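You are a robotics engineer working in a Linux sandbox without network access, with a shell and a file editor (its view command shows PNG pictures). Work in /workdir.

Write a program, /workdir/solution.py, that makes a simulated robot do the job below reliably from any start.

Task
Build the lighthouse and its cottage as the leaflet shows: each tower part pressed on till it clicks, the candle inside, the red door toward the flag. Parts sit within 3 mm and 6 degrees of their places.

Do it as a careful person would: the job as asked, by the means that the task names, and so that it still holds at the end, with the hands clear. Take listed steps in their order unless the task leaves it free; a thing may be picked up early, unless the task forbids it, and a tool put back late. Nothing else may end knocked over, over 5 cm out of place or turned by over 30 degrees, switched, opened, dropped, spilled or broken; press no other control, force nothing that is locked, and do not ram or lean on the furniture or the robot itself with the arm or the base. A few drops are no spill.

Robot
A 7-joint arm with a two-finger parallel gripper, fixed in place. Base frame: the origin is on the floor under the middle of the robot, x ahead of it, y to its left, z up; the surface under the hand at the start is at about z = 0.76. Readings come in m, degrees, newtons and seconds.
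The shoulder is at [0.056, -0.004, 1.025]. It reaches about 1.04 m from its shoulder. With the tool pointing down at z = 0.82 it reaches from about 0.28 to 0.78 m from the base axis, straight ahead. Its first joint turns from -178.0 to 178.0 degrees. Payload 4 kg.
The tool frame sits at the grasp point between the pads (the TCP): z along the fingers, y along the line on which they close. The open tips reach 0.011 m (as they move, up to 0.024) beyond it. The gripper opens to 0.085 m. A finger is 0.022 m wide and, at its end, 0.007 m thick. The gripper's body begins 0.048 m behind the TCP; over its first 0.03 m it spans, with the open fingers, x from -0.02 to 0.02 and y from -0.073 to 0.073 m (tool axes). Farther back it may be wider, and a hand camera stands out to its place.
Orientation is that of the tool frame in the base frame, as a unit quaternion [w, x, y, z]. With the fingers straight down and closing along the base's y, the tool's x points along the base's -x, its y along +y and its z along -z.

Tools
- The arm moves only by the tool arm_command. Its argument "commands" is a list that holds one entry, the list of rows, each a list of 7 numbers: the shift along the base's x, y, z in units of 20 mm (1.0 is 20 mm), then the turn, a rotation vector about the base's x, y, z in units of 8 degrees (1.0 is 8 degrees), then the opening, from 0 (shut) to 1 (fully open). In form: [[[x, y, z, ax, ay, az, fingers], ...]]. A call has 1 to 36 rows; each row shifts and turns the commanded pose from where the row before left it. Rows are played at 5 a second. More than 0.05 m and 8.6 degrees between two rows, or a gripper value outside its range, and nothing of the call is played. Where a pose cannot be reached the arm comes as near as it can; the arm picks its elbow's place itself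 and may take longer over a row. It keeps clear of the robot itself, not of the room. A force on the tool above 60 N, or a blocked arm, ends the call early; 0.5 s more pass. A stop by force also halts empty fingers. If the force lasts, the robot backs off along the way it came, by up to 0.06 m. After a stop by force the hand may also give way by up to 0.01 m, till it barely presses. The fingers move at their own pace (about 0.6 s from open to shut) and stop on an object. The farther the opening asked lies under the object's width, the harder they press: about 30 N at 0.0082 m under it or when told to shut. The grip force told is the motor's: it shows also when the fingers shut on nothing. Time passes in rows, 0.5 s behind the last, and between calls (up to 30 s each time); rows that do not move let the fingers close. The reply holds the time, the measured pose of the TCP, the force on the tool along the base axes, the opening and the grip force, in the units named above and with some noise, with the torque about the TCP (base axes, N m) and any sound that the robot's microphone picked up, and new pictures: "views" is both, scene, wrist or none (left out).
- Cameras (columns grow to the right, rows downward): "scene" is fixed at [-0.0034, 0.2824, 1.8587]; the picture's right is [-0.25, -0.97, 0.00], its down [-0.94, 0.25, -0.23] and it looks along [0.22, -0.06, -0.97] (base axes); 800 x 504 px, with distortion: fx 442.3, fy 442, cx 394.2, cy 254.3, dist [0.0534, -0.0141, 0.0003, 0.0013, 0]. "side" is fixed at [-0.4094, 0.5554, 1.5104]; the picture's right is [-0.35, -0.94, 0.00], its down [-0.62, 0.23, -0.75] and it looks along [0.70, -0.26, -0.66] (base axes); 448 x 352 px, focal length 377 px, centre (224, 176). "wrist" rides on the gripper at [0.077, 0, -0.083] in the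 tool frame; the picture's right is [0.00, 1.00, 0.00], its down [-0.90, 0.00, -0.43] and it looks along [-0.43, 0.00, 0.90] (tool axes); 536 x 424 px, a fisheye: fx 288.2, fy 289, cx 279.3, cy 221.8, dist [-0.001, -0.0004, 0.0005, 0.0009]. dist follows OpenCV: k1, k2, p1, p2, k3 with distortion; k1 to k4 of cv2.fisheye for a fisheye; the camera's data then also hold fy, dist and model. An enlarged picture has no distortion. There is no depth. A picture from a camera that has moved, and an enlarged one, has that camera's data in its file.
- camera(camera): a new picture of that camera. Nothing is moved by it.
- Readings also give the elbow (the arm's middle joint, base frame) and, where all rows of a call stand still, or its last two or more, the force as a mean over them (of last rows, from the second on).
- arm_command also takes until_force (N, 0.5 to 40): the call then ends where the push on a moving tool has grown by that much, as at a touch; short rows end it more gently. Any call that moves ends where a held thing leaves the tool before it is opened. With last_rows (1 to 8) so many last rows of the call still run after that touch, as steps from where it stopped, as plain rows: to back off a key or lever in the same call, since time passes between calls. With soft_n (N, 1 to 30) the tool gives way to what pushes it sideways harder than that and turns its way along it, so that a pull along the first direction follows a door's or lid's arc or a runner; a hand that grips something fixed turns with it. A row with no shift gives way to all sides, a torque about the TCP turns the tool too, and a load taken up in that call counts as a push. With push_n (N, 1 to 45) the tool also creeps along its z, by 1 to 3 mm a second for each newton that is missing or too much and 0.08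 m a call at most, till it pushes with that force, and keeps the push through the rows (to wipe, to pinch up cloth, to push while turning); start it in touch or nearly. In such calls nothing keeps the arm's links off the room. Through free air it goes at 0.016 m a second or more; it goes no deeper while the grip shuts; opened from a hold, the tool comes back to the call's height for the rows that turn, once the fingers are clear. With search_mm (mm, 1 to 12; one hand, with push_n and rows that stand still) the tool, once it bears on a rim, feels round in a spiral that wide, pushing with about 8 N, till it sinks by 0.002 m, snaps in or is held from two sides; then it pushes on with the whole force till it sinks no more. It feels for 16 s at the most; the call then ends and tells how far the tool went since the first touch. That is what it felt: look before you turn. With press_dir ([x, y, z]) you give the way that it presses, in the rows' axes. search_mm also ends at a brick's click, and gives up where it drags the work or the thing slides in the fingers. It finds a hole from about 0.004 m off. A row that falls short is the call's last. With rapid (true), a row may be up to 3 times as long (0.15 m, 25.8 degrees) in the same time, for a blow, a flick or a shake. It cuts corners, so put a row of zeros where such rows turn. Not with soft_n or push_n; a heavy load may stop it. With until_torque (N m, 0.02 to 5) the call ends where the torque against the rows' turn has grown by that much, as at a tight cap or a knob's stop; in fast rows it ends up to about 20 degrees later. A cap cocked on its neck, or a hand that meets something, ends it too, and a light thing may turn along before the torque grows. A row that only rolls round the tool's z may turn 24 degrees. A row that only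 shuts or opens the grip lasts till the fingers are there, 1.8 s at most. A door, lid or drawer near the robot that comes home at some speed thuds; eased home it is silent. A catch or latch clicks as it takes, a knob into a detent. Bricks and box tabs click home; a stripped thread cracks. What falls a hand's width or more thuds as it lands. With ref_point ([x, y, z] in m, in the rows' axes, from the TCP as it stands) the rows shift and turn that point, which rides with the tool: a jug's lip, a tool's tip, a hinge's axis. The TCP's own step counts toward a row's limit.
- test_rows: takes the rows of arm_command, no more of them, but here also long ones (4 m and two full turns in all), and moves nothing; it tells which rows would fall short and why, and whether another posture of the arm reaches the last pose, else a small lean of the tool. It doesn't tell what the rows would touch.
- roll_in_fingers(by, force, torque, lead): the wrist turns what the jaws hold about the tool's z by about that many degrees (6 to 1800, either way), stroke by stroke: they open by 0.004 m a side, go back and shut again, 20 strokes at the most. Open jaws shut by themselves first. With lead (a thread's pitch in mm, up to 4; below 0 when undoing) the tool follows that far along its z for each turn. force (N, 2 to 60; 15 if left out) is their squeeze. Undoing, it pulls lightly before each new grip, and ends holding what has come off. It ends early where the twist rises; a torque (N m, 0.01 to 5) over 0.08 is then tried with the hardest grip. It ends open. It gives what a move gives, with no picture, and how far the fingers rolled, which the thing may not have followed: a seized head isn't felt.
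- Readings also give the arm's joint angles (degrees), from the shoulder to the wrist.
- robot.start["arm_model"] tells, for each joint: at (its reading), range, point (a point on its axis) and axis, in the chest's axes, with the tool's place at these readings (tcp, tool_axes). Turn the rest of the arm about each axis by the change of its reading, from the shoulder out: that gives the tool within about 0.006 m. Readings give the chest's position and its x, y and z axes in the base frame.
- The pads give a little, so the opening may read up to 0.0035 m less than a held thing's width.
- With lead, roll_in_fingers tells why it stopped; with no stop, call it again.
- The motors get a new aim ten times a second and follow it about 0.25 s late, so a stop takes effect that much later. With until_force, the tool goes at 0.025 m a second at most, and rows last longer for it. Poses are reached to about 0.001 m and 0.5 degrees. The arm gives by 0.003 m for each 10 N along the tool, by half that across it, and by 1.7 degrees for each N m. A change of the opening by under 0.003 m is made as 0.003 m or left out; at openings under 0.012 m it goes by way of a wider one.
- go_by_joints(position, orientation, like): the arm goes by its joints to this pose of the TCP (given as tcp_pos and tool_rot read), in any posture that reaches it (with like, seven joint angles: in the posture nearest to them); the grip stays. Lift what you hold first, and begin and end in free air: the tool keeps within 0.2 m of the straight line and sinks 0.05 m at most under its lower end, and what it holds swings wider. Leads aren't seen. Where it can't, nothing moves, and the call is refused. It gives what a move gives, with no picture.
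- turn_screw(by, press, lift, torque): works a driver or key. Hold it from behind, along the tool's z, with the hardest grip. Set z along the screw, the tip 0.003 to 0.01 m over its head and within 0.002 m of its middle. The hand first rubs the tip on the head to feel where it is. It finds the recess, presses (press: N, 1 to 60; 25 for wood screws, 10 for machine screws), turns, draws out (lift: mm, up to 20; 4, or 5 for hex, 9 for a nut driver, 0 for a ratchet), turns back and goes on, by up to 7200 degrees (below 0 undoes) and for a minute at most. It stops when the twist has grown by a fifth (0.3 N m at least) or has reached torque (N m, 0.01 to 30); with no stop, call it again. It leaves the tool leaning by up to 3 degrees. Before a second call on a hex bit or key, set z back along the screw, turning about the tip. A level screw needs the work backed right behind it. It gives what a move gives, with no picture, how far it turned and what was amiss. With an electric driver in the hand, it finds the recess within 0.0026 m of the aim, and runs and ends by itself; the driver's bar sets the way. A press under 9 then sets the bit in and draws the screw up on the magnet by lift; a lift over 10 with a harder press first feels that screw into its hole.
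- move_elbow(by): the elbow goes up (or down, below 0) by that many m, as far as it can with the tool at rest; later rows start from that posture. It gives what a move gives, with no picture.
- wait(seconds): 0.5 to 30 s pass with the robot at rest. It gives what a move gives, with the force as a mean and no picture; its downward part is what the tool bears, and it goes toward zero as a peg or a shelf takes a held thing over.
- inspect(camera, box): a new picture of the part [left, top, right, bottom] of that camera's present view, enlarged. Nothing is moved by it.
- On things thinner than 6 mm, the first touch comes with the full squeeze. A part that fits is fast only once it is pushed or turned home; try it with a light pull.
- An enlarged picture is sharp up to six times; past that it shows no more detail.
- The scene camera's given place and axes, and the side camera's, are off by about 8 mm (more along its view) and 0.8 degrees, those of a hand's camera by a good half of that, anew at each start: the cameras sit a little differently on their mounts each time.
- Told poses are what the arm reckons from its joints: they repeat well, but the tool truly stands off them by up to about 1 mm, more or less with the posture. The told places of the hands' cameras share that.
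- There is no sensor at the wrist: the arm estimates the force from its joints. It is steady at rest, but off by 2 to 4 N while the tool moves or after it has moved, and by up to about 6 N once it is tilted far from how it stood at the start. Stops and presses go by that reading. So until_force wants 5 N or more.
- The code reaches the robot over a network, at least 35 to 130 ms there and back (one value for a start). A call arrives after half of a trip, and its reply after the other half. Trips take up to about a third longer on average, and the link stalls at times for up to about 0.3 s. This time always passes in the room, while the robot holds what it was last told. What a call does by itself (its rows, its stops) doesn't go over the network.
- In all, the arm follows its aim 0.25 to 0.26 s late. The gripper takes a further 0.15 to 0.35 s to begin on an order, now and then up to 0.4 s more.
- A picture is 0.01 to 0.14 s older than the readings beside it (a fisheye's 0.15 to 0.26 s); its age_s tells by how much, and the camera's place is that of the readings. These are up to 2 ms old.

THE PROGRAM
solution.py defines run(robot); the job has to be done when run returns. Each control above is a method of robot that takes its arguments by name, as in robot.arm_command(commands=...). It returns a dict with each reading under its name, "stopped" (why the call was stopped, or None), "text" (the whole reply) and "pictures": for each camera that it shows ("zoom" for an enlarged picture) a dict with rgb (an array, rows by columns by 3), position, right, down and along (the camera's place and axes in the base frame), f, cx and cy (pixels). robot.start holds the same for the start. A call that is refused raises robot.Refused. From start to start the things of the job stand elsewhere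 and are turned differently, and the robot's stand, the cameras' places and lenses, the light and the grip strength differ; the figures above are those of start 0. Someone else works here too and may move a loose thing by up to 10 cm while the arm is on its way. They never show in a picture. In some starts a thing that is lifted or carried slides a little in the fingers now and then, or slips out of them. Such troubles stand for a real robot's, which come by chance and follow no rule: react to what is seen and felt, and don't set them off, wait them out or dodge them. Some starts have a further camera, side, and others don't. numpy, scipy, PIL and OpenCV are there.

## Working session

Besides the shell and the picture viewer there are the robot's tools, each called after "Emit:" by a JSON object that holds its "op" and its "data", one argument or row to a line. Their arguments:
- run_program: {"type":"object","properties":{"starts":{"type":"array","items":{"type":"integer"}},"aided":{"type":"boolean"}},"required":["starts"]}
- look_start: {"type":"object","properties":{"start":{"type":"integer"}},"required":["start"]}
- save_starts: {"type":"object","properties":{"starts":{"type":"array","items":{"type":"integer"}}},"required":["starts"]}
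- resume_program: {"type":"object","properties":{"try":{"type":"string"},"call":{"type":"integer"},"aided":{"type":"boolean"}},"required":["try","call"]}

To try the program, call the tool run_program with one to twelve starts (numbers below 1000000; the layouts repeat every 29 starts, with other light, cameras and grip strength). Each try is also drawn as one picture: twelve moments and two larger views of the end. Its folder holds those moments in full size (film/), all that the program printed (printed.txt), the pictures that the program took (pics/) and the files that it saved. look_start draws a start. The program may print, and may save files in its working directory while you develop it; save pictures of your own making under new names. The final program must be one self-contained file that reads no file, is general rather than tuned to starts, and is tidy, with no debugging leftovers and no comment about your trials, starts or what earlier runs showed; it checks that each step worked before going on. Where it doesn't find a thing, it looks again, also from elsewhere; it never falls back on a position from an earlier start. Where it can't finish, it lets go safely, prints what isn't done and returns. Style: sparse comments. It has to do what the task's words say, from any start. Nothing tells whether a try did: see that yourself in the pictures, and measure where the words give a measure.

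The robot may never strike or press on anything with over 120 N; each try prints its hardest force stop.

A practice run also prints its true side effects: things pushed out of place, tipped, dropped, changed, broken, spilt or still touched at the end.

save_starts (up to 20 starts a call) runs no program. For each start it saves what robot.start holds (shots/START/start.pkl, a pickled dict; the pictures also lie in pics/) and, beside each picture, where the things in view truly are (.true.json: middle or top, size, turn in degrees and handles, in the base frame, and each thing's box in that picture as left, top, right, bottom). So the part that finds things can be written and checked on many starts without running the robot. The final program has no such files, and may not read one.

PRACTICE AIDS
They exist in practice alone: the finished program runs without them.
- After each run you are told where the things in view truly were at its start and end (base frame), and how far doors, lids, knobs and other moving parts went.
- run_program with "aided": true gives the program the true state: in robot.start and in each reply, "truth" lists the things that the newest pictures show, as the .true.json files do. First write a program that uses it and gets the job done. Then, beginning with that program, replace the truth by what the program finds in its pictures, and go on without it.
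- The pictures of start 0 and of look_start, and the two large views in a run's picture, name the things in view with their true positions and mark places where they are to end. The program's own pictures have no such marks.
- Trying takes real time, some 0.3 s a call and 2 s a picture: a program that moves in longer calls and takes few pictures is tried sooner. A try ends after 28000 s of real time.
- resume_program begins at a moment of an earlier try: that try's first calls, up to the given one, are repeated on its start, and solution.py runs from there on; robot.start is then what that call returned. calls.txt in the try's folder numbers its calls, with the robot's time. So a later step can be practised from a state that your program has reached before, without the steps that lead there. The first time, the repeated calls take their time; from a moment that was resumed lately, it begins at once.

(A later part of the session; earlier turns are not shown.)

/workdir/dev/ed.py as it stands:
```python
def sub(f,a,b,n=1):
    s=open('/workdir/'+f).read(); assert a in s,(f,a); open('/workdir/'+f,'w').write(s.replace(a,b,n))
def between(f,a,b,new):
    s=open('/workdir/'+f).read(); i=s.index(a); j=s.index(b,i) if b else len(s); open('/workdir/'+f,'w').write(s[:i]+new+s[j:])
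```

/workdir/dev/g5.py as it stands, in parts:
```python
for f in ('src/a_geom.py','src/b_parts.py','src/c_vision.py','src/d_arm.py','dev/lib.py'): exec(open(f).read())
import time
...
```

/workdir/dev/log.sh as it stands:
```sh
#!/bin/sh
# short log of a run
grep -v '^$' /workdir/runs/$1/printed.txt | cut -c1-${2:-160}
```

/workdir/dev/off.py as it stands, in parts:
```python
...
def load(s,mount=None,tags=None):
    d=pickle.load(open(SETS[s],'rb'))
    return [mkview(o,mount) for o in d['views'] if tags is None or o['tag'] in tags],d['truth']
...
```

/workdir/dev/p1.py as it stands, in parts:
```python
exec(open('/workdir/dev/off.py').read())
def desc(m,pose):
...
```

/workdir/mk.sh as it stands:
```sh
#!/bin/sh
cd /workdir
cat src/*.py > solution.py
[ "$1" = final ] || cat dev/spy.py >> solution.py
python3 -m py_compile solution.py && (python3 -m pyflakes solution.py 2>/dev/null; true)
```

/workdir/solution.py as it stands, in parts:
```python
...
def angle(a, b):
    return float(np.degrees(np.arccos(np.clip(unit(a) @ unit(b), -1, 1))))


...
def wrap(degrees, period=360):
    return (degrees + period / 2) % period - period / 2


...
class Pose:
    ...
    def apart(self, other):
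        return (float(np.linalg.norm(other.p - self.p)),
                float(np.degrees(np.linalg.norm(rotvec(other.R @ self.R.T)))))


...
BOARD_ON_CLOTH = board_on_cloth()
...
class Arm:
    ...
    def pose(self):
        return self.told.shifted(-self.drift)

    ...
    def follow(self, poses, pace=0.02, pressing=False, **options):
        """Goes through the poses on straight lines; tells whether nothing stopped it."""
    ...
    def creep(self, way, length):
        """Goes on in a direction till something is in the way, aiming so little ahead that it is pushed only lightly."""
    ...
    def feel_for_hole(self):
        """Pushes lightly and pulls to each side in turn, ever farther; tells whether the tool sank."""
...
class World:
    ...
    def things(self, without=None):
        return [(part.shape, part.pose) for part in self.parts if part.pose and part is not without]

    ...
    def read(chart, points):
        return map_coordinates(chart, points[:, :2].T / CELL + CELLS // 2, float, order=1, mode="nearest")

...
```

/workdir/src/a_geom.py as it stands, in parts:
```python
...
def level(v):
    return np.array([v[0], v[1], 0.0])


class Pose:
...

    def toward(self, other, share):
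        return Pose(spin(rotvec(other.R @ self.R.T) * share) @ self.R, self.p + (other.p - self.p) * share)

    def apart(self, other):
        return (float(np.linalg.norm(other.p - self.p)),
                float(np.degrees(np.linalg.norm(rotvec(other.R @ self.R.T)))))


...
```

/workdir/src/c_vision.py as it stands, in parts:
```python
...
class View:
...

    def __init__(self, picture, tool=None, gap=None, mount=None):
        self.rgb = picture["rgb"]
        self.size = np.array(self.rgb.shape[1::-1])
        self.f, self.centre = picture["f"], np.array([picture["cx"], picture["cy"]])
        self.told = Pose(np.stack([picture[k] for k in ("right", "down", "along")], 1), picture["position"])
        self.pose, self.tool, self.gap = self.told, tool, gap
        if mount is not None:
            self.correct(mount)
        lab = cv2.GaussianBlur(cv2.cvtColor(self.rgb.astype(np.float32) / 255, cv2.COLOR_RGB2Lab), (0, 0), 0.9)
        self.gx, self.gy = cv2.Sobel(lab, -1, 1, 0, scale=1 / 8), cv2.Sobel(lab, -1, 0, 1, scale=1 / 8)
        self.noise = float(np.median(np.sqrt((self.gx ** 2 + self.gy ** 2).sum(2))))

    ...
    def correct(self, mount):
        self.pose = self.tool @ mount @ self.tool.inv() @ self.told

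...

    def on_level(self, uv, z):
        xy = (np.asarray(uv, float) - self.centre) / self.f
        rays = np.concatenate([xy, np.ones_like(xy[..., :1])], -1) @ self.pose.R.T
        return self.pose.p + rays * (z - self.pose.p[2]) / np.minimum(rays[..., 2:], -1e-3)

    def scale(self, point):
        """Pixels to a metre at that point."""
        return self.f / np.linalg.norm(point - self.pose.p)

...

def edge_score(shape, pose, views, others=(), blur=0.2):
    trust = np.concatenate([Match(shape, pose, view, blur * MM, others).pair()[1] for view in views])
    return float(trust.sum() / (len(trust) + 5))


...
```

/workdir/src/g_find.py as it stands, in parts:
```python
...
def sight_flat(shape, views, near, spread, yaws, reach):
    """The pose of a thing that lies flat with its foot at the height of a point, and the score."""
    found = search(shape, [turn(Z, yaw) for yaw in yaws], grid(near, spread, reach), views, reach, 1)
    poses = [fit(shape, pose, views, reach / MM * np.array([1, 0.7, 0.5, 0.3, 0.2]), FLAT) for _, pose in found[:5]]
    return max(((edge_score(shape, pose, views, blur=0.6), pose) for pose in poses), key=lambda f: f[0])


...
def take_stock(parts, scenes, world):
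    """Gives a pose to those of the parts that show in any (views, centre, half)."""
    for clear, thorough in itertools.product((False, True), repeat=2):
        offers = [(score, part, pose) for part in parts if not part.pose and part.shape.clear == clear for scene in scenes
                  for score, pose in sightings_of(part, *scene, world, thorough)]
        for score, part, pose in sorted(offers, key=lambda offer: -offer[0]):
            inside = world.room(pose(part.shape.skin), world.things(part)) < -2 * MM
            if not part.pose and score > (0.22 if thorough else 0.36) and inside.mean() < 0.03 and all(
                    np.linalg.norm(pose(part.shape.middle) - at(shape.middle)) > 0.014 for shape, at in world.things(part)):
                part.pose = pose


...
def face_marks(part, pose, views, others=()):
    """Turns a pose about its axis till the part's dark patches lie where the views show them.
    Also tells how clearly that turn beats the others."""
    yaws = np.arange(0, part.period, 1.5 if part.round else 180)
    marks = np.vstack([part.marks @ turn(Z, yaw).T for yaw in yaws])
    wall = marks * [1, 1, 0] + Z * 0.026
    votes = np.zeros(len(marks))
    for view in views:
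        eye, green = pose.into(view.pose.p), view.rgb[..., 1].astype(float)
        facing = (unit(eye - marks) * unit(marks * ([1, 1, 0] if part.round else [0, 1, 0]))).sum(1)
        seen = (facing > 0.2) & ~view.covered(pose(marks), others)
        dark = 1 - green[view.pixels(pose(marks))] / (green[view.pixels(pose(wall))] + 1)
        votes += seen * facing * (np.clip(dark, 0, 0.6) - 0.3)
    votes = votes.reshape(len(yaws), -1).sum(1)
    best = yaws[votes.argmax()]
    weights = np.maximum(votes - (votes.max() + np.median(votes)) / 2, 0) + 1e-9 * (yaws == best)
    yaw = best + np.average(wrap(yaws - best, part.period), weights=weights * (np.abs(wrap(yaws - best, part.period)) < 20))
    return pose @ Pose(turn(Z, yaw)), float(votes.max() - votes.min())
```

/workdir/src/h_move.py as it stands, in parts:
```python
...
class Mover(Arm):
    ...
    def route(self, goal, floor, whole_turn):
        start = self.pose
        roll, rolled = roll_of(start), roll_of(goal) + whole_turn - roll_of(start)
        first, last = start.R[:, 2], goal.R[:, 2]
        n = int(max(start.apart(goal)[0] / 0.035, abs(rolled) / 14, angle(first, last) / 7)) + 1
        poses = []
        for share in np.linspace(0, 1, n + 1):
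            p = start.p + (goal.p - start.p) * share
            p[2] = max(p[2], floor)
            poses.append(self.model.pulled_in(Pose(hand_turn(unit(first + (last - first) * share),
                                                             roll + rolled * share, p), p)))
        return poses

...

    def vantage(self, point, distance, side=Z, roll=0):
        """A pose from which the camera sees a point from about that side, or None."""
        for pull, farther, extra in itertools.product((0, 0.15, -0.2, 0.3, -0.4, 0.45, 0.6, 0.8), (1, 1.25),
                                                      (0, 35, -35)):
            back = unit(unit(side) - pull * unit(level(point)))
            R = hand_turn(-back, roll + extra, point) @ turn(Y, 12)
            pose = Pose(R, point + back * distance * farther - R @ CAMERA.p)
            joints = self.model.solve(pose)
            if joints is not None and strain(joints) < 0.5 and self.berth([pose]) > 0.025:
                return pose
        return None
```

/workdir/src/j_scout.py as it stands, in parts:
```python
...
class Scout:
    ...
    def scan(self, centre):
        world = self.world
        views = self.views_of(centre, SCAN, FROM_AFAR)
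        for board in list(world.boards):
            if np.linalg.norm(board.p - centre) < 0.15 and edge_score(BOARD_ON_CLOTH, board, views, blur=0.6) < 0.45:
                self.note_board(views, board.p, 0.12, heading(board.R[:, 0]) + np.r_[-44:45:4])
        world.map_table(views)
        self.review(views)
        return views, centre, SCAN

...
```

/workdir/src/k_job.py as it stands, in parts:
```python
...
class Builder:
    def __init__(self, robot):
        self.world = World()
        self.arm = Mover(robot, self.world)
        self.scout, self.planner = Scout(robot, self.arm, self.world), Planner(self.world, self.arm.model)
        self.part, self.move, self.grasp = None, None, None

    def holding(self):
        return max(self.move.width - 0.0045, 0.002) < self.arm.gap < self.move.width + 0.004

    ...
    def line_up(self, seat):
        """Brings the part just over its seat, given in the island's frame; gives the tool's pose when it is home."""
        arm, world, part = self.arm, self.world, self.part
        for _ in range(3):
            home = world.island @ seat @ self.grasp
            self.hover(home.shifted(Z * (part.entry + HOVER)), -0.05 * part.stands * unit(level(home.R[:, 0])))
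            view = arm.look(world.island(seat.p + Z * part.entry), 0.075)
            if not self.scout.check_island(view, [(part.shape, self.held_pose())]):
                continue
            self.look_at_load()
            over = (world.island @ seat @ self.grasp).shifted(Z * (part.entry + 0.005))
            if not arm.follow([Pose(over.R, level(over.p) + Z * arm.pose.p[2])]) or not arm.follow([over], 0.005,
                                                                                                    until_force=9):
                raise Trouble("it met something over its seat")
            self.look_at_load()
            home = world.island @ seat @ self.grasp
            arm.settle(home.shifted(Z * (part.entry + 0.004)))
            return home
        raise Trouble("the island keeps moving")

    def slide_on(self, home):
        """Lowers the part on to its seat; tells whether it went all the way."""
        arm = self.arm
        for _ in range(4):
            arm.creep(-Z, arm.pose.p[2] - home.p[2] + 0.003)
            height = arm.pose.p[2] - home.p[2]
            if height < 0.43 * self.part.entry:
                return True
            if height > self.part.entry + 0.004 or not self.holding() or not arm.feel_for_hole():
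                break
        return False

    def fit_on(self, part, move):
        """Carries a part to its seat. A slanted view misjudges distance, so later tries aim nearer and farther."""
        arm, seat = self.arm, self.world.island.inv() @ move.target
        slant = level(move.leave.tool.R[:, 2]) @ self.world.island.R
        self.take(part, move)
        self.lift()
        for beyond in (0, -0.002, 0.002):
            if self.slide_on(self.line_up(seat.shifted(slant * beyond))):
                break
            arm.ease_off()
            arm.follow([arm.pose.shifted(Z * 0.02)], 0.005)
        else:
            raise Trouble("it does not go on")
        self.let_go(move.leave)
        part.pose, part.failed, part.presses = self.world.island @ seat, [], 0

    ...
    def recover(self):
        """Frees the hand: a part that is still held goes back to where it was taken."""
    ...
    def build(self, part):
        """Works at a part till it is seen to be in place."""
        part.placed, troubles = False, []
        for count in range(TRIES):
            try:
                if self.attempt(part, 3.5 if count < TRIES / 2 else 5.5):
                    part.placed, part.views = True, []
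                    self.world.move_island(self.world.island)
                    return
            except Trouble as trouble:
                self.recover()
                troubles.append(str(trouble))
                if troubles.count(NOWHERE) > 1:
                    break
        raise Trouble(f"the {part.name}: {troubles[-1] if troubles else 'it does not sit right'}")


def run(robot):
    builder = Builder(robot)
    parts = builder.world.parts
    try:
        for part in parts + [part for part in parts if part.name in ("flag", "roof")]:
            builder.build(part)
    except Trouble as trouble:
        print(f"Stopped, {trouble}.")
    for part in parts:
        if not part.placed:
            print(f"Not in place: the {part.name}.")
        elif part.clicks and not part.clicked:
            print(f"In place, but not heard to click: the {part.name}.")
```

View /workdir/runs/035_start74/film.png

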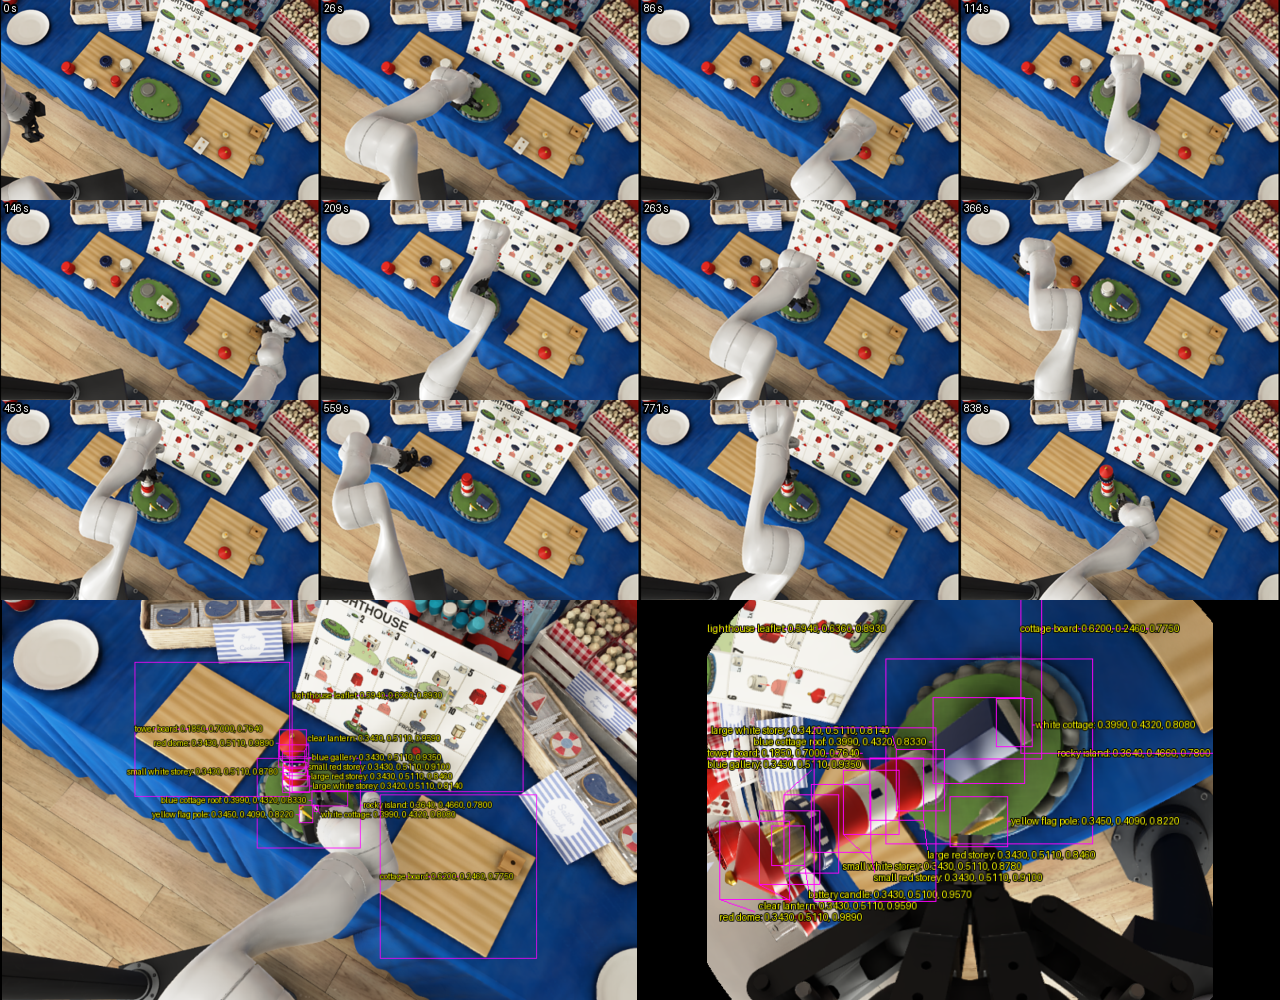

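```bash
cd /workdir && for r in 66 70 73 74 75; do echo "### $r"; dev/log.sh 035_start$r 150 | awk '/== lantern/{f=1} /== dome/{f=0} f' | grep -vE "to_seat|took|UNTWIST"; done
```

```text
### 66
 488  747 == lantern
 494  757  LOST lantern
 494  757  confirm lantern False NO POSE 
 500  765  scan [532.8 314.1 769.2] ['lantern']
 506  777  confirm lantern True d[-0.   2.2  0.1] tilt 0.4/0 yaw -0/33.0 0.60
 513  787  reach d[0.  2.1 0.1] tilt 0.1/0 yaw -0/33.0 tool err [ 0.1  0.5 -0.1] F [ 1.7  0.4 -0.5] q [ 29.  59.   2.  55.  -2.  67. -26.]
 518  794  island True [ 0.9  0.3 -0.9] -0.4 0.65
 519  794  grasp change [-1.5  0.   0.5] [-0.6  0.5 -0. ] 0.60 d[-0.3  0.6 -0.6] tilt 0.7/0 yaw 57/90.0
 522  798  grasp change [ 0.2  0.2 -0.3] [0.4 0.1 0. ] 0.59 d[-0.3  1.2 -0.2] tilt 0.6/1 yaw 58/91.0
 525  802  lined up [ 0.  -0.3 10.3] 0.4 F [ 1.3  0.3 -0.6]
 527  806    creep [-0.4 -0.1  2.4] 0.5 F [1.1 0.1 5.8]
 527  806  slid True [-0.4 -0.1  2.4] F [1.1 0.1 5.8]
 530  810 == lantern
 536  818   refit True [0.5 0.3 0.3] -0.8
 536  818  confirm lantern True d[-0.9  1.3  0.2] tilt 0.5/0 yaw -47/93.0 0.59 seat [0.5 1.7 0.5 0. ]
 536  818  pressing tilt 0 roll 0 c0.00
 547  833    creep [ 0.   0.8 -1. ] 0.2 F [ 1.8 -1.1  4.3]
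 548  836    stop: None heard: pop F [2.6, -0.3, 15.2] gap 0.0328
 548  836    push 20 [ 0.   0.8 -1. ] -> [-0.1  0.4 -1.9] 0.4 F [ 2.6 -0.3 15.2] gap 32.8
 549  838    stop: None heard: snap, snap F [3.6, -0.7, 18.8] gap 0.032
 549  838    push 25 [-0.1  0.4 -1.9] -> [ 0.4  0.2 -3.1] 0.7 F [ 3.6 -0.7 18.8] gap 32.0
 551  840    stop: row 1: the held thing left the tool heard: None F [2.3, 0.1, 0.1] gap 0.0302
 551  840  press True 6
### 70
 424  667 == lantern
 430  677  confirm lantern True d[-0.4  1.  -0.1] tilt 0.3/0 yaw -0/42.0 0.58
 437  688  reach d[-0.2  0.9 -0.3] tilt 0.1/0 yaw -0/42.0 tool err [ 0.   0.1 -0.3] F [ 1.3 -1.2  1.7] q [ 19.  68. -28.  40.  27.  76.  -7.]
 442  696  island True [ 0.5  0.2 -0.6] 0.1 0.61
 443  696  grasp change [-0.1  0.6  0.4] [-0.4  0.4  0. ] 0.55 d[-0.1  0.4 -1. ] tilt 0.2/0 yaw 18/60.0
 446  700  grasp change [ 0.  -0.1 -0.4] [ 0.2 -0.1 -0. ] 0.53 d[-0.6  0.5 -0.1] tilt 0.3/1 yaw 18/61.0
 453  708  lined up [ 0.7 -0.1 11.3] 0.4 F [ 0.7 -0.6  0.7]
 456  713    creep [ 0.7 -0.   1.8] 0.4 F [ 0.7 -1.9  7.3]
 456  713  slid True [ 0.7 -0.   1.8] F [ 0.7 -1.9  7.3]
 459  717 == lantern
 465  725   refit True [ 0.4 -0.  -0.8] -0.3
 465  725  confirm lantern True d[-0.4  0.7 -0.7] tilt 0.4/0 yaw 18/61.0 0.54 seat [0.3 1.9 0.4 0. ]
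 465  725  pressing tilt 0 roll 0 c0.00
 474  740    creep [-0.2  0.4 -0.5] 0.5 F [ 1.3 -1.7  8.4]
 475  741    push 20 [-0.2  0.4 -0.5] -> [-0.4 -0.2 -0.9] 0.8 F [ 1.  -0.3 16.9] gap 32.0
 476  743    stop: None heard: snap, pop, pop F [2.7, -3.0, 19.0] gap 0.0324
 476  743    push 25 [-0.4 -0.2 -0.9] -> [ 0.7 -1.6 -2.6] 0.8 F [ 2.7 -3.  19. ] gap 32.4
 477  745    stop: None heard: snap, snap F [2.0, -4.1, 26.0] gap 0.0328
 477  745    push 30 [ 0.7 -1.6 -2.6] -> [ 1.  -1.4 -2.9] 0.8 F [ 2.  -4.1 26. ] gap 32.8
 478  746    stop: row 4: the held thing left the tool heard: None F [0.9, -1.9, 2.6] gap 0.0308
 479  748  press True 6
### 73
 482  719 == lantern
 488  729  confirm lantern True d[-0.9  1.3 -0.2] tilt 0.1/0 yaw -0/-150.0 0.63
 495  739  reach d[-0.9  1.3 -0.2] tilt 0.2/0 yaw -0/-150.0 tool err [ 0.3 -0.2 -0. ] F [-0.2 -1.1 -0.8] q [24. 57. -8. 59.  7. 64. -1.]
 500  746  island True [ 0.5 -0.5 -0.3] -0.8 0.68
 501  746  grasp change [-0.5 -0.4  0.8] [0.6 0.2 0. ] 0.53 d[-2.   1.3 -1.4] tilt 0.3/0 yaw 21/-129.0
 504  750  grasp change [ 0.5  0.2 -0.4] [-0.6  0.3 -0. ] 0.57 d[-1.1  1.3 -0.4] tilt 1.0/1 yaw 21/-129.0
 505  751  lined up [-0.2  0.1 11.6] 0.4 F [ 0.   0.2 -0.2]
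 508  756    creep [-0.3 -0.   1. ] 0.5 F [-1.2 -0.7  6.5]
 508  756  slid True [-0.3 -0.   1. ] F [-1.2 -0.7  6.5]
 511  760 == lantern
 517  768   refit True [ 0.1  0.  -0.2] -0.5
 517  768  confirm lantern True d[-0.4  1.7 -0.4] tilt 0.7/0 yaw -39/-129.0 0.60 seat [0.4 1.6 0.7 0. ]
 517  768  pressing tilt 0 roll 0 c0.00
 526  782    creep [-0.3  0.4 -0.9] 0.5 F [ 0.2 -1.3  8. ]
 527  784    stop: None heard: snap, pop F [-1.9, 1.0, 18.5] gap 0.0236
 527  784    push 20 [-0.3  0.4 -0.9] -> [-1.5  1.2 -2. ] 0.8 F [-1.9  1.  18.5] gap 23.6
 528  785    stop: None heard: snap F [-0.7, 0.6, 4.0] gap 0.0308
 528  785    eased [-1.3  1.  -2.2] F [-0.7  0.6  4. ]
 530  789  press True 6
### 74
 451  674 == lantern
 457  683  confirm lantern True d[ 0.5  0.9 -0.7] tilt 25.2/25 yaw 3/146.0 0.63
 464  693  reach d[0.3 1.4 0.1] tilt 25.1/25 yaw 2/146.0 tool err [1.  0.5 0.5] F [-0.3 -0.2 -0.2] q [  4.  67.  -8.  39.  -0.  81. -54.]
 469  701  island True [-0.3 -0.6 -0.7] -0.2 0.68
 470  701  grasp change [-0.7 -0.2  1.3] [0.1 0.6 0. ] 0.66 d[-0.6  0.5 -1.2] tilt 0.6/0 yaw 99/-115.0
 473  705  grasp change [-0.1 -0.1  0.1] [-0.1  0.1 -0. ] 0.69 d[-1.   0.3 -1.8] tilt 0.3/1 yaw 99/-115.0
 474  706  lined up [-0.2 -0.1 10.9] 0.3 F [0.8 1.4 0.2]
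 476  710    creep [-0.2  0.7  4. ] 0.5 F [-0.5  0.4  9.8]
 478  712    eased [0.3 1.3 0.2] F [-1.7 -0.6  3.6]
 478  712    FEEL True 2 [-0.2  0.7  4. ] [0.3 1.3 0.2] F [-1.7 -0.6  3.6]
 479  713    stop: None heard: pop, pop, pop F [-0.6, 1.8, 5.4] gap 0.0406
 479  713    creep [0.8 2.9 0.4] 1.1 F [-0.6  1.8  5.4]
 479  713  slid True [0.8 2.9 0.4] F [-0.6  1.8  5.4]
 480  714    stop: None heard: snap, snap F [-1.1, 1.2, 3.6] gap 0.0406
 482  718 == lantern
 488  725   refit True [-0.4 -0.3  0.5] -0.3
 488  725  confirm lantern True d[-0.1  0.5 -0.2] tilt 0.5/0 yaw -51/-114.0 0.65 seat [0.7 2.1 0.5 0. ]
 488  725  pressing tilt 0 roll 0 c0.00
 494  736    creep [ 0.1  1.  -1. ] 0.2 F [ 2.5 -0.9  8.8]
 495  738    push 20 [ 0.1  1.  -1. ] -> [-0.2  0.9 -1.8] 0.5 F [ 2.3 -0.6 18.4] gap 31.4
 496  739    stop: None heard: snap, snap F [2.3, -1.0, 22.4] gap 0.0317
 496  739    push 25 [-0.2  0.9 -1.8] -> [ 0.   0.1 -3.6] 0.5 F [ 2.3 -1.  22.4] gap 31.7
 498  742  press True 6
### 75
 440  676 == lantern
 446  686  confirm lantern True d[ 1.   1.2 -0.2] tilt 0.3/0 yaw -0/26.0 0.66
 455  699  reach d[ 0.8  1.1 -0. ] tilt 0.2/0 yaw 0/26.0 tool err [-0.2 -0.3 -0.6] F [-2.3 -0.1 -1.2] q [ 30.  46.  -8.  84.   7.  51. -10.]
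 460  707  island True [ 0.2 -0.2  0.2] 0.4 0.70
 461  707  grasp change [-0.8  0.   0.4] [0.1 0.5 0. ] 0.58 d[ 0.3 -0.4 -0.1] tilt 0.6/0 yaw 22/49.0
 464  711  grasp change [ 0.  -0.3 -0.3] [-0.2 -0.  -0. ] 0.58 d[0.9 0.6 0.3] tilt 0.2/1 yaw 22/49.0
 465  712  lined up [ 0.1  0.1 11.8] 0.2 F [-2.2  0.2 -0.6]
 467  716    creep [0.3 0.6 1.1] 0.2 F [-3.8 -2.1  8. ]
 467  716  slid True [0.3 0.6 1.1] F [-3.8 -2.1  8. ]
 468  717    stop: None heard: pop F [-1.5, -0.8, 2.8] gap 0.0417
 469  719    stop: None heard: snap F [-2.5, -0.4, 0.6] gap 0.0604
 470  720 == lantern
 476  728   refit True [ 0.2 -0.6 -1.1] 0.3
 476  728  confirm lantern True d[ 0.3  0.8 -0.3] tilt 0.5/0 yaw -128/49.0 0.61 seat [1.2 2.6 0.5 0. ]
 476  728  pressing tilt 0 roll 0 c0.00
 482  739    creep [ 0.5  0.4 -0.7] 0.3 F [-3.  -1.4  7.6]
 483  740    stop: None heard: snap F [-0.7, -1.3, 18.0] gap 0.032
 483  740    push 20 [ 0.5  0.4 -0.7] -> [ 0.9  1.  -2.2] 0.2 F [-0.7 -1.3 18. ] gap 32.0
 484  742    eased [ 1.3  2.4 -1.8] F [-2.4 -1.   4.1]
 485  743  press True 6
```

```bash
cd /workdir && dev/log.sh 035_start63 170 | awk '($1>=72 && $1<=135) || ($1>=300 && $1<=350)'; dev/log.sh 035_start74 150 | grep -E "island|refit|FEEL|==" | cut -c1-90 | head -70
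```

```text
  72  122   refit True [-0.4  0.3 -0.1] -0.5
  75  126  confirm cottage True d[-0.3  1.2  0.6] tilt 0.6/0 yaw -44/-44.0 0.54 seat [0.4 0.3 0.6 0.5]
  75  126 == flag
  81  134  confirm flag True d[0.5 1.  0. ] tilt 89.9/90 yaw 149/149.0 0.54
  81  134  to_seat NONE 0.1s
  81  134  to_board w13 pitch 90 tip [ 1. -4. 36.] | tilt 2 roll 34 op 31 c0.02 | tilt 5 roll 102 op 31 c0.00 | 1.75 0.3s
  81  134  move w13 pitch 90 tip [ 1. -4. 36.] | tilt 2 roll 34 op 31 c0.02 | tilt 5 roll 102 op 31 c0.00 | 1.75
  87  146  reach d[0.2 1.  0.2] tilt 89.8/90 yaw 149/149.0 tool err [-0.9  0.2 -0.3] F [ 0.6 -0.1  1.9] q [ 32.  70.  18.  32. -16.  78.  37.]
  88  147  took gap 12.6
  91  152    stop: row 13: the held thing left the tool heard: None F [-0.5, 0.7, 1.3] gap 0.0
  91  152 TROUBLE in travel : the arm was stopped on its way
  91  152 TROUBLE in attempt : the arm was stopped on its way
  95  157 == flag
  98  161  island True [-0.2  0.3  0. ] -0.5 0.72
 104  169  LOST flag
 104  169  confirm flag False NO POSE 
 110  176  scan [674.8 223.3 769.6] ['flag']
 116  190  confirm flag True d[-0.1  0.9  0.6] tilt 90.0/90 yaw -142/-142.0 0.54
 116  190  to_seat w13 pitch 60 tip [ 0. -2. 31.] | tilt 30 roll -71 op 31 c0.01 | tilt 60 roll 100 op 31 c0.00 | 3.72 0.4s
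 116  190  move w13 pitch 60 tip [ 0. -2. 31.] | tilt 30 roll -71 op 31 c0.01 | tilt 60 roll 100 op 31 c0.00 | 3.72
 124  202  reach d[-0.2  1.1  0.7] tilt 90.3/90 yaw -142/-142.0 tool err [-0.2 -0.   0.5] F [-0.2 -1.5  2.8] q [ 56.  67.  50.  66. -17.  57. -74.]
 125  204  took gap 12.9
 130  215  island True [-0.2  0.6  0.5] -0.6 0.52
 131  215  grasp change [-0.8 -0.4  0.1] [0.8 0.7 0.5] 0.59 d[-0.2  1.3  0.8] tilt 0.7/0 yaw 44/45.0
 134  218  grasp change [-0.   0.3 -0. ] [0.6 0.2 0.5] 0.54 d[0.2 1.2 0.8] tilt 0.4/1 yaw 45/46.0
 305  471  confirm small white storey True d[0.4 1.  0.4] tilt 0.3/0 yaw 39/130.0 0.51
 305  471  to_seat w48 pitch 0 tip [ 0.  0. 10.] | tilt 0 roll -28 op 66 c0.00 | tilt 0 roll 11 op 66 c0.00 | 0.47 0.1s
 311  480  reach d[0.2 1.  0.5] tilt 0.2/0 yaw 39/130.0 tool err [-0.4  0.4 -0.4] F [ 1.9 -1.3  3.3] q [ 81.  59. -14.  58.  13.  64. -40.]
 312  482  took gap 48.5
 315  485    stop: row 8: the held thing left the tool heard: thud F [1.7, 0.1, 1.0] gap 0.0292
 315  485 TROUBLE in travel : the arm was stopped on its way
 315  485 TROUBLE in attempt : the arm was stopped on its way
 319  491 == small white storey
 322  494  island True [-0.   0.1 -0.6] -0.5 0.75
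 328  501  LOST small white storey
 328  501  confirm small white storey False NO POSE 
 334  510  scan [209.3 545.9 769.6] ['small white storey']
 340  521  confirm small white storey True d[0.5 0.8 0.8] tilt 0.4/0 yaw 46/136.0 0.52
 340  521  to_seat w48 pitch 0 tip [ 0.  0. 10.] | tilt 0 roll -2 op 66 c0.00 | tilt 0 roll 26 op 66 c0.00 | 0.45 0.0s
 349  534  reach d[0.3 0.9 0.7] tilt 0.3/0 yaw 46/136.0 tool err [-0.2  0.1 -0.4] F [-0.3  0.1  0.5] q [ 71.  56. -26.  67.  24.  61. -22.]
 350  536  took gap 48.5
   0    0 == cottage
  48   96  island True [-0.1  0.4  0.3] -0.3 0.78
  65  116 == cottage
  71  123   refit True [-0.3 -0.1 -0.5] -0.0
  74  128 == flag
 101  170 == flag
 121  209  island True [-0.2 -0.3 -0.1] -0.2 0.69
 137  229 == flag
 143  235   refit True [-0.1 -0.1 -0.3] -0.2
 143  235 == roof
 159  263  island True [-0.2  0.2 -0.1] -0.2 0.77
 174  281 == roof
 180  290   refit True [-0.4  0.2 -0.4] -0.2
 180  290 == large white storey
 196  316  island True [-0.4 -0.3 -0.3] -0.1 0.77
 207  332 == large white storey
 213  340   refit True [-0.5 -0.8 -0.1] -0.0
 223  357 == large red storey
 242  385  island True [-0.4 -0.5  0. ] -0.1 0.77
 255  400 == large red storey
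 261  408   refit True [-0.4 -0.4 -0.5] -0.0
 271  425 == small white storey
 289  451  island True [-0.6 -0.4 -0.3] -0.1 0.75
 299  464 == small white storey
 305  471   refit True [-0.4 -0.5 -0.8] -0.2
 317  490 == small red storey
 337  517  island True [-0.6 -0.2 -0.2] -0.1 0.75
 348  530 == small red storey
 354  538   refit True [-0.4 -0.4 -1.1] -0.2
 364  554 == gallery
 383  583  island True [-0.4 -0.3 -0.6] -0.1 0.74
 397  600 == gallery
 403  608   refit True [-0.6 -0.3 -0.8] -0.3
 416  626 == candle
 434  653  island True [-0.3 -0.6 -0.8] -0.1 0.67
 445  666 == candle
 451  674   refit True [-0.5 -0.5 -0.4] -0.2
 451  674 == lantern
 469  701  island True [-0.3 -0.6 -0.7] -0.2 0.68
 478  712    FEEL True 2 [-0.2  0.7  4. ] [0.3 1.3 0.2] F [-1.7 -0.6  3.6]
 482  718 == lantern
 488  725   refit True [-0.4 -0.3  0.5] -0.3
 498  742 == dome
 517  771  island True [-0.1 -0.6 -0.3] -0.1 0.66
 529  785    FEEL True 2 [0.4 0.7 4.3] [ 1.2 -0.6  0.7] F [-3.1  0.3  2.2]
 533  790 == dome
 541  802   refit True [-0.6 -0.  -1.2] -0.2
 552  819 == flag
 558  828   refit True [ 0.4 -0.2  0.7] -0.0
 558  828 == roof
 564  838   refit True [ 0.1 -0.1  0.1] -0.2
```

```bash
cd /workdir && python3 - <<'EOF'
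import pickle
L=pickle.load(open('runs/035_start74/log.pkl','rb'))['log']
last=None
for o in L:
    for t in o['truth'] or []:
        if t['name']=='rocky island':
            c=(tuple(t['centre']),t['yaw'])
            if c!=last: print(o['n'],c,o['who'][-4:])
            last=c
EOF
dev/log.sh 035_start74 170 | awk '($1>=0 && $1<=145)'
```

```text
1 ((0.367, 0.469, 0.78), -49.0) ['g', 'survey', 'find_island', 'overviews']
68 ((0.364, 0.466, 0.78), -51.0) ['confirm', 'views_of', 'look', 'picture']
   0    0 == cottage
  17   23 gauge True [-1.1 -1.3  0.4] -0.5 mount [ 0.1  0.1 -0. ] [-2.5  0.4 -3.3]
  29   40 survey 31s boards 2 holder True missing []
  35   76  confirm cottage True d[0.  1.3 0.1] tilt 0.2/0 yaw -140/-140.0 0.56
  35   76  to_seat w40 pitch 0 tip [0. 0. 8.] | tilt 0 roll 15 op 58 c0.00 | tilt 0 roll 83 op 58 c0.00 | 0.60 0.0s
  43   88  reach d[-0.   1.3  0.3] tilt 0.2/0 yaw -140/-140.0 tool err [ 0.1 -0.3  0.6] F [ 0.   0.1 -0.5] q [ 16.  43. -17.  94.  16.  45.  -1.]
  44   90  took gap 40.0
  48   96  island True [-0.1  0.4  0.3] -0.3 0.78
  49   96  grasp change [-0.1 -0.3 -0.3] [-0.   0.7  0.4] 0.63 d[0.6 1.  0. ] tilt 0.8/0 yaw -50/-49.0
  52   99  grasp change [0.1 0.3 0.1] [-0.   0.1 -0.2] 0.63 d[0.4 0.6 0.2] tilt 0.2/1 yaw -49/-49.0
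  59  106  lined up [-0.4 -0.1 13.3] 0.2 F [-0.2 -0.5 -1.1]
  62  112    creep [ 0.  -0.1  0.1] 0.5 F [-1.1 -1.9  5.5]
  62  112  slid True [ 0.  -0.1  0.1] F [-1.1 -1.9  5.5]
  65  116 == cottage
  71  123   refit True [-0.3 -0.1 -0.5] -0.0
  74  128  confirm cottage True d[-0.1  0.6  0.1] tilt 0.6/0 yaw -51/-51.0 0.58 seat [0.3 0.1 0.6 0.3]
  74  128 == flag
  80  136  confirm flag True d[-0.2  1.6  0. ] tilt 90.0/90 yaw 134/134.0 0.49
  80  136  to_seat NONE 0.1s
  80  136  to_board w10 pitch 135 tip [-0.  1. 99.] | tilt 45 roll 28 op 27 c5.44 | tilt 45 roll -88 op 27 c0.02 | 11.75 1.4s
  80  136  move w10 pitch 135 tip [-0.  1. 99.] | tilt 45 roll 28 op 27 c5.44 | tilt 45 roll -88 op 27 c0.02 | 11.75
  87  148  reach d[-0.4  1.7  0.1] tilt 89.9/90 yaw 134/134.0 tool err [-0.1 -0.1 -0.3] F [0.9 1.6 0.6] q [ -7.  68. -34.  68.   2.  12.  46.]
  88  150  took gap 9.6
  92  157  grasp change [-2.3  0.8 -0.5] [ 0.8 -0.1 -0.8] 0.51 d[-0.3  1.5 -1.4] tilt 90.1/91 yaw 31/32.0
  98  166    creep [-0.3 -0.5 -1.2] 0.2 F [0.3 1.4 1.3]
 101  170  RESTAGED flag
 101  170 == flag
 103  178  UNTWIST [ 34.  22.   2.  59.  -1. 100.  -3.]
 109  186  confirm flag True d[-0.4  1.7  0. ] tilt 90.0/90 yaw 30/31.0 0.54
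 109  186  to_seat w13 pitch 30 tip [-0.  2. 29.] | tilt 60 roll 90 op 31 c0.08 | tilt 30 roll -2 op 31 c0.14 | 3.80 0.4s
 109  186  move w13 pitch 30 tip [-0.  2. 29.] | tilt 60 roll 90 op 31 c0.08 | tilt 30 roll -2 op 31 c0.14 | 3.80
 116  200  reach d[-0.2  1.6 -0.1] tilt 90.5/90 yaw 31/31.0 tool err [ 1.2 -0.2  0.8] F [1.9 1.5 3.1] q [ -5.  90. -61.  40.   5.  79. 107.]
 117  202  took gap 12.8
 121  209  island True [-0.2 -0.3 -0.1] -0.2 0.69
 122  209  grasp change [-0.1  0.1 -1.4] [ 0.3 -0.2 -0.1] 0.62 d[-0.2  1.7 -0.1] tilt 0.5/1 yaw -51/-52.0
 125  212  grasp change [ 0.2 -0.3 -0.1] [-0.2 -0.  -0. ] 0.57 d[0.4 1.1 0.6] tilt 0.1/0 yaw -51/-52.0
 130  217  lined up [-0.2  0.2 20.8] 0.4 F [ 0.6  0.7 -2.3]
 134  225    creep [0.2 0.6 0.3] 0.4 F [ 0.2 -1.6  5.5]
 134  225  slid True [0.2 0.6 0.3] F [ 0.2 -1.6  5.5]
 137  229 == flag
 143  235   refit True [-0.1 -0.1 -0.3] -0.2
 143  235  confirm flag True d[-0.   1.3  0.3] tilt 0.2/0 yaw -53/-52.0 0.44 seat [ 0.3 -0.3  0.2  1.3]
 143  235 == roof
```

```bash
cd /workdir && sed -n 48,72p runs/035_start74/calls.txt | cut -c1-220; python3 - <<'EOF'
import pickle
L=pickle.load(open('/workdir/runs/035_start74/log.pkl','rb'))['log']
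for o in L:
    if 30<o['n']<75:
        print(o['n'],[(t['name'],t['centre'],t['yaw']) for t in o['truth'] or [] if t['name'] in('rocky island','white cottage')])
EOF
```

```text
48 96.1 s inspect
49 96.2 s inspect
50 97.7 s arm_command
51 99.4 s arm_command
52 99.5 s inspect
53 100.5 s arm_command
54 101.5 s arm_command
55 102.4 s arm_command
56 103.4 s arm_command
57 104.5 s arm_command
58 105.4 s arm_command
59 106.4 s arm_command
60 108.4 s arm_command
61 110.1 s arm_command
62 111.7 s arm_command
63 112.6 s arm_command
64 114.2 s arm_command
65 115.8 s arm_command
66 115.8 s test_rows
67 119.0 s arm_command
68 119.1 s inspect
69 119.2 s test_rows
70 123.3 s arm_command
71 123.4 s inspect
72 124.3 s test_rows
32 [('rocky island', [0.367, 0.469, 0.78], -49.0), ('white cottage', [0.502, 0.225, 0.787], -140.0)]
35 [('rocky island', [0.367, 0.469, 0.78], -49.0), ('white cottage', [0.502, 0.225, 0.787], -140.0)]
38 [('rocky island', [0.367, 0.469, 0.78], -49.0), ('white cottage', [0.502, 0.225, 0.787], -140.0)]
48 [('rocky island', [0.367, 0.469, 0.78], -49.0), ('white cottage', [0.435, 0.398, 0.844], -49.0)]
49 [('rocky island', [0.367, 0.469, 0.78], -49.0), ('white cottage', [0.434, 0.397, 0.844], -49.0)]
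52 [('rocky island', [0.367, 0.469, 0.78], -49.0), ('white cottage', [0.402, 0.436, 0.824], -49.0)]
68 [('rocky island', [0.364, 0.466, 0.78], -51.0), ('white cottage', [0.399, 0.432, 0.808], -51.0)]
71 [('rocky island', [0.364, 0.466, 0.78], -51.0), ('white cottage', [0.399, 0.432, 0.808], -51.0)]
74 [('rocky island', [0.364, 0.466, 0.78], -51.0), ('white cottage', [0.399, 0.432, 0.808], -51.0)]
```

```bash
cd /workdir && grep -l "HEARD in inspect" runs/*/printed.txt | wc -l; grep -l "REFUSED" runs/03*/printed.txt; grep -h "REFUSED" runs/03*/printed.txt | cut -c1-200 | head; grep -ho "heard: [a-z, ]*F" runs/*/printed.txt | sed 's/heard: //; s/ F//' | tr ',' '\n' | sed 's/ //g' | sort | uniq -c
cat > /tmp/e.py <<'EOF'
import sys; sys.path.insert(0,'/workdir/dev')
from ed import *
between('src/k_job.py', "    def slide_on(self, home):", "    def fit_on(", '''    def slide_on(self, home):
        """Lowers the part on to its seat, feeling for the way in where it catches; tells whether it went on."""
        arm, entry = self.arm, self.part.entry
        for caught in (False, True) * 3:
            height = arm.pose.p[2] - home.p[2]
            if height < 0.43 * entry:
                break
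            if not caught:
                arm.creep(-Z, height + 0.003)
            elif height > entry + 0.004 or not self.holding() or not arm.feel_for_hole():
                break
        return arm.pose.p[2] - home.p[2] < 0.43 * entry

''')
sub('src/h_move.py', """        n = int(max(start.apart(goal)[0] / 0.035, abs(rolled) / 14, angle(first, last) / 7)) + 1
""", """        n = min(int(max(start.apart(goal)[0] / 0.035, abs(rolled) / 14, angle(first, last) / 7)) + 1, 33)
""")
sub('src/k_job.py', """            except Trouble as trouble:
                self.recover()
""", """            except (Trouble, self.arm.robot.Refused) as trouble:
                self.recover()
""")
EOF
python3 /tmp/e.py && ./mk.sh final && python3 -m pyflakes solution.py; awk 'length>125' solution.py; grep -n "#" solution.py | grep -v -- "-----"; python3 - <<'EOF'
import ast,re
src=open('/workdir/solution.py').read()
t=ast.parse(src)
names=set()
for n in ast.walk(t):
    if isinstance(n,(ast.FunctionDef,ast.ClassDef)): names.add(n.name)
    if isinstance(n,ast.Attribute) and isinstance(n.ctx,ast.Store): names.add(n.attr)
for n in t.body:
    if isinstance(n,ast.Assign):
        for x in ast.walk(n.targets[0]):
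            if isinstance(x,ast.Name): names.add(x.id)
for n in sorted(names):
    if len(re.findall(r'\b'+n+r'\b',src))<2: print('unused',n)
EOF
```

```text
0
     64 pop
    500 snap
      5 thud
463:# log(red / green), log(blue / green) and how far a shade may stray from them
705:JOINT_STIFFNESS = np.array([1150, 1150, 1150, 1150, 575, 575, 575])  # N m / rad
1498:# where the camera stands: distance, lean away from the robot, lean to its left, roll
unused __call__
unused __matmul__
unused on_level
unused run
unused toward
python3.13: No module named pyflakes
```

```bash
cd /workdir && cat > /tmp/e.py <<'EOF'
import sys; sys.path.insert(0,'/workdir/dev')
from ed import *
between('src/a_geom.py', "    def toward(self", "    def apart(", "")
between('src/c_vision.py', "    def on_level(self", "    def scale(", "")
sub('src/c_vision.py', "    def __init__(self, picture, tool=None, gap=None, mount=None):", "    def __init__(self, picture):")
sub('src/c_vision.py', """        self.pose, self.tool, self.gap = self.told, tool, gap
        if mount is not None:
            self.correct(mount)
""", """        self.pose, self.tool, self.gap = self.told, None, None
""")
sub('src/c_vision.py', "def edge_score(shape, pose, views, others=(), blur=0.2):", "def edge_score(shape, pose, views, others=(), blur=0.6):")
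sub('src/g_find.py', "edge_score(shape, pose, views, blur=0.6)", "edge_score(shape, pose, views)")
sub('src/j_scout.py', "edge_score(BOARD_ON_CLOTH, board, views, blur=0.6)", "edge_score(BOARD_ON_CLOTH, board, views)")
sub('src/h_move.py', "def vantage(self, point, distance, side=Z, roll=0):", "def vantage(self, point, distance, side, roll):")
sub('src/k_job.py', """            if not arm.follow([Pose(over.R, level(over.p) + Z * arm.pose.p[2])]) or not arm.follow([over], 0.005,
                                                                                                    until_force=9):
""", """            above = Pose(over.R, level(over.p) + Z * arm.pose.p[2])
            if not (arm.follow([above]) and arm.follow([over], 0.005, until_force=9)):
""")
sub('src/k_job.py', """    for part in parts:
        if not part.placed:
            print(f"Not in place: the {part.name}.")
        elif part.clicks and not part.clicked:
            print(f"In place, but not heard to click: the {part.name}.")
""", """    for part in parts:
        if not part.placed:
            print(f"Not in place: the {part.name}.")
        elif part.clicks and not part.clicked:
            print(f"In place, but not heard to click: the {part.name}.")
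    print(f"{sum(part.placed for part in parts)} of {len(parts)} parts are in place, {builder.arm.snaps} joints clicked.")
""")
sub('src/k_job.py', """    try:
        for part in parts + [part for part in parts if part.name in ("flag", "roof")]:
""", """    checked_again = [part for part in parts if part.name in ("flag", "roof")]
    try:
        for part in parts + checked_again:
""")
EOF
python3 /tmp/e.py; grep -n "edge_score(" src/*.py; ./mk.sh final; awk 'length>122 {print FILENAME": "FNR": "length}' src/*.py; tail -25 solution.py
```

```text
src/c_vision.py:190:def edge_score(shape, pose, views, others=(), blur=0.6):
src/g_find.py:23:    pose = max(poses, key=lambda pose: edge_score(shape, pose, [view], others, 0.5))
src/g_find.py:66:    score = edge_score(shape, pose, views, others, blur)
src/g_find.py:74:    return max(((edge_score(shape, pose, views), pose) for pose in poses), key=lambda f: f[0])
src/j_scout.py:143:            if np.linalg.norm(board.p - centre) < 0.15 and edge_score(BOARD_ON_CLOTH, board, views) < 0.45:
src/g_find.py: 128: 124
src/g_find.py: 162: 124
                    self.world.move_island(self.world.island)
                    return
            except (Trouble, self.arm.robot.Refused) as trouble:
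                self.recover()
                troubles.append(str(trouble))
                if troubles.count(NOWHERE) > 1:
                    break
        raise Trouble(f"the {part.name}: {troubles[-1] if troubles else 'it does not sit right'}")


def run(robot):
    builder = Builder(robot)
    parts = builder.world.parts
    checked_again = [part for part in parts if part.name in ("flag", "roof")]
    try:
        for part in parts + checked_again:
            builder.build(part)
    except Trouble as trouble:
        print(f"Stopped, {trouble}.")
    for part in parts:
        if not part.placed:
            print(f"Not in place: the {part.name}.")
        elif part.clicks and not part.clicked:
            print(f"In place, but not heard to click: the {part.name}.")
    print(f"{sum(part.placed for part in parts)} of {len(parts)} parts are in place, {builder.arm.snaps} joints clicked.")
```

```bash
cd /workdir && cat > /tmp/e.py <<'EOF'
import sys; sys.path.insert(0,'/workdir/dev')
from ed import *
sub('src/g_find.py', """            if not part.pose and score > (0.22 if thorough else 0.36) and inside.mean() < 0.03 and all(
                    np.linalg.norm(pose(part.shape.middle) - at(shape.middle)) > 0.014 for shape, at in world.things(part)):
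                part.pose = pose
""", """            middle = pose(part.shape.middle)
            alone = all(np.linalg.norm(middle - at(shape.middle)) > 0.014 for shape, at in world.things(part))
            if not part.pose and score > (0.22 if thorough else 0.36) and inside.mean() < 0.03 and alone:
                part.pose = pose
""")
sub('src/g_find.py', """    yaw = best + np.average(wrap(yaws - best, part.period), weights=weights * (np.abs(wrap(yaws - best, part.period)) < 20))
""", """    offsets = wrap(yaws - best, part.period)
    yaw = best + np.average(offsets, weights=weights * (np.abs(offsets) < 20))
""")
sub('src/k_job.py', """    print(f"{sum(part.placed for part in parts)} of {len(parts)} parts are in place, {builder.arm.snaps} joints clicked.")
""", """    placed = sum(part.placed for part in parts)
    print(f"{placed} of {len(parts)} parts are in place and {builder.arm.snaps} joints have clicked.")
""")
EOF
python3 /tmp/e.py; ./mk.sh final; awk 'length>120 {print FILENAME": "FNR": "$0}' src/*.py; grep -c spy solution.py; wc -l solution.py
```

```text
src/c_vision.py: 37:         across = np.sqrt(np.abs([xx * c * c + 2 * xy * c * s + yy * s * s for c, s in zip(np.cos(turns), np.sin(turns))]))
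src/e_arm.py: 144:         """Goes on in a direction till something is in the way, aiming so little ahead that it is pushed only lightly."""
src/g_find.py: 82:     return appraise(part.shape, pose, views, others) * (0.5 + 0.5 * np.exp(-(hover / 0.006) ** 4)) * (1 if usual else 0.9)
src/g_find.py: 123:         offers = [(score, part, pose) for part in parts if not part.pose and part.shape.clear == clear for scene in scenes
src/i_plan.py: 96:             self.world.room(points + graze(width), self.world.bodies(part), 0.004), self.world.clear_of_clutter(points)))
src/i_plan.py: 201:         return min(filter(None, stances), key=lambda stance: stance.cost + abs(roll_of(stance.tool)) / 150, default=None)
src/j_scout.py: 96:             spots = [spot for spot in spot_grass(view, world.island.p[2]) if np.linalg.norm(spot - world.island.p) < 0.2]
0
2018 solution.py
```

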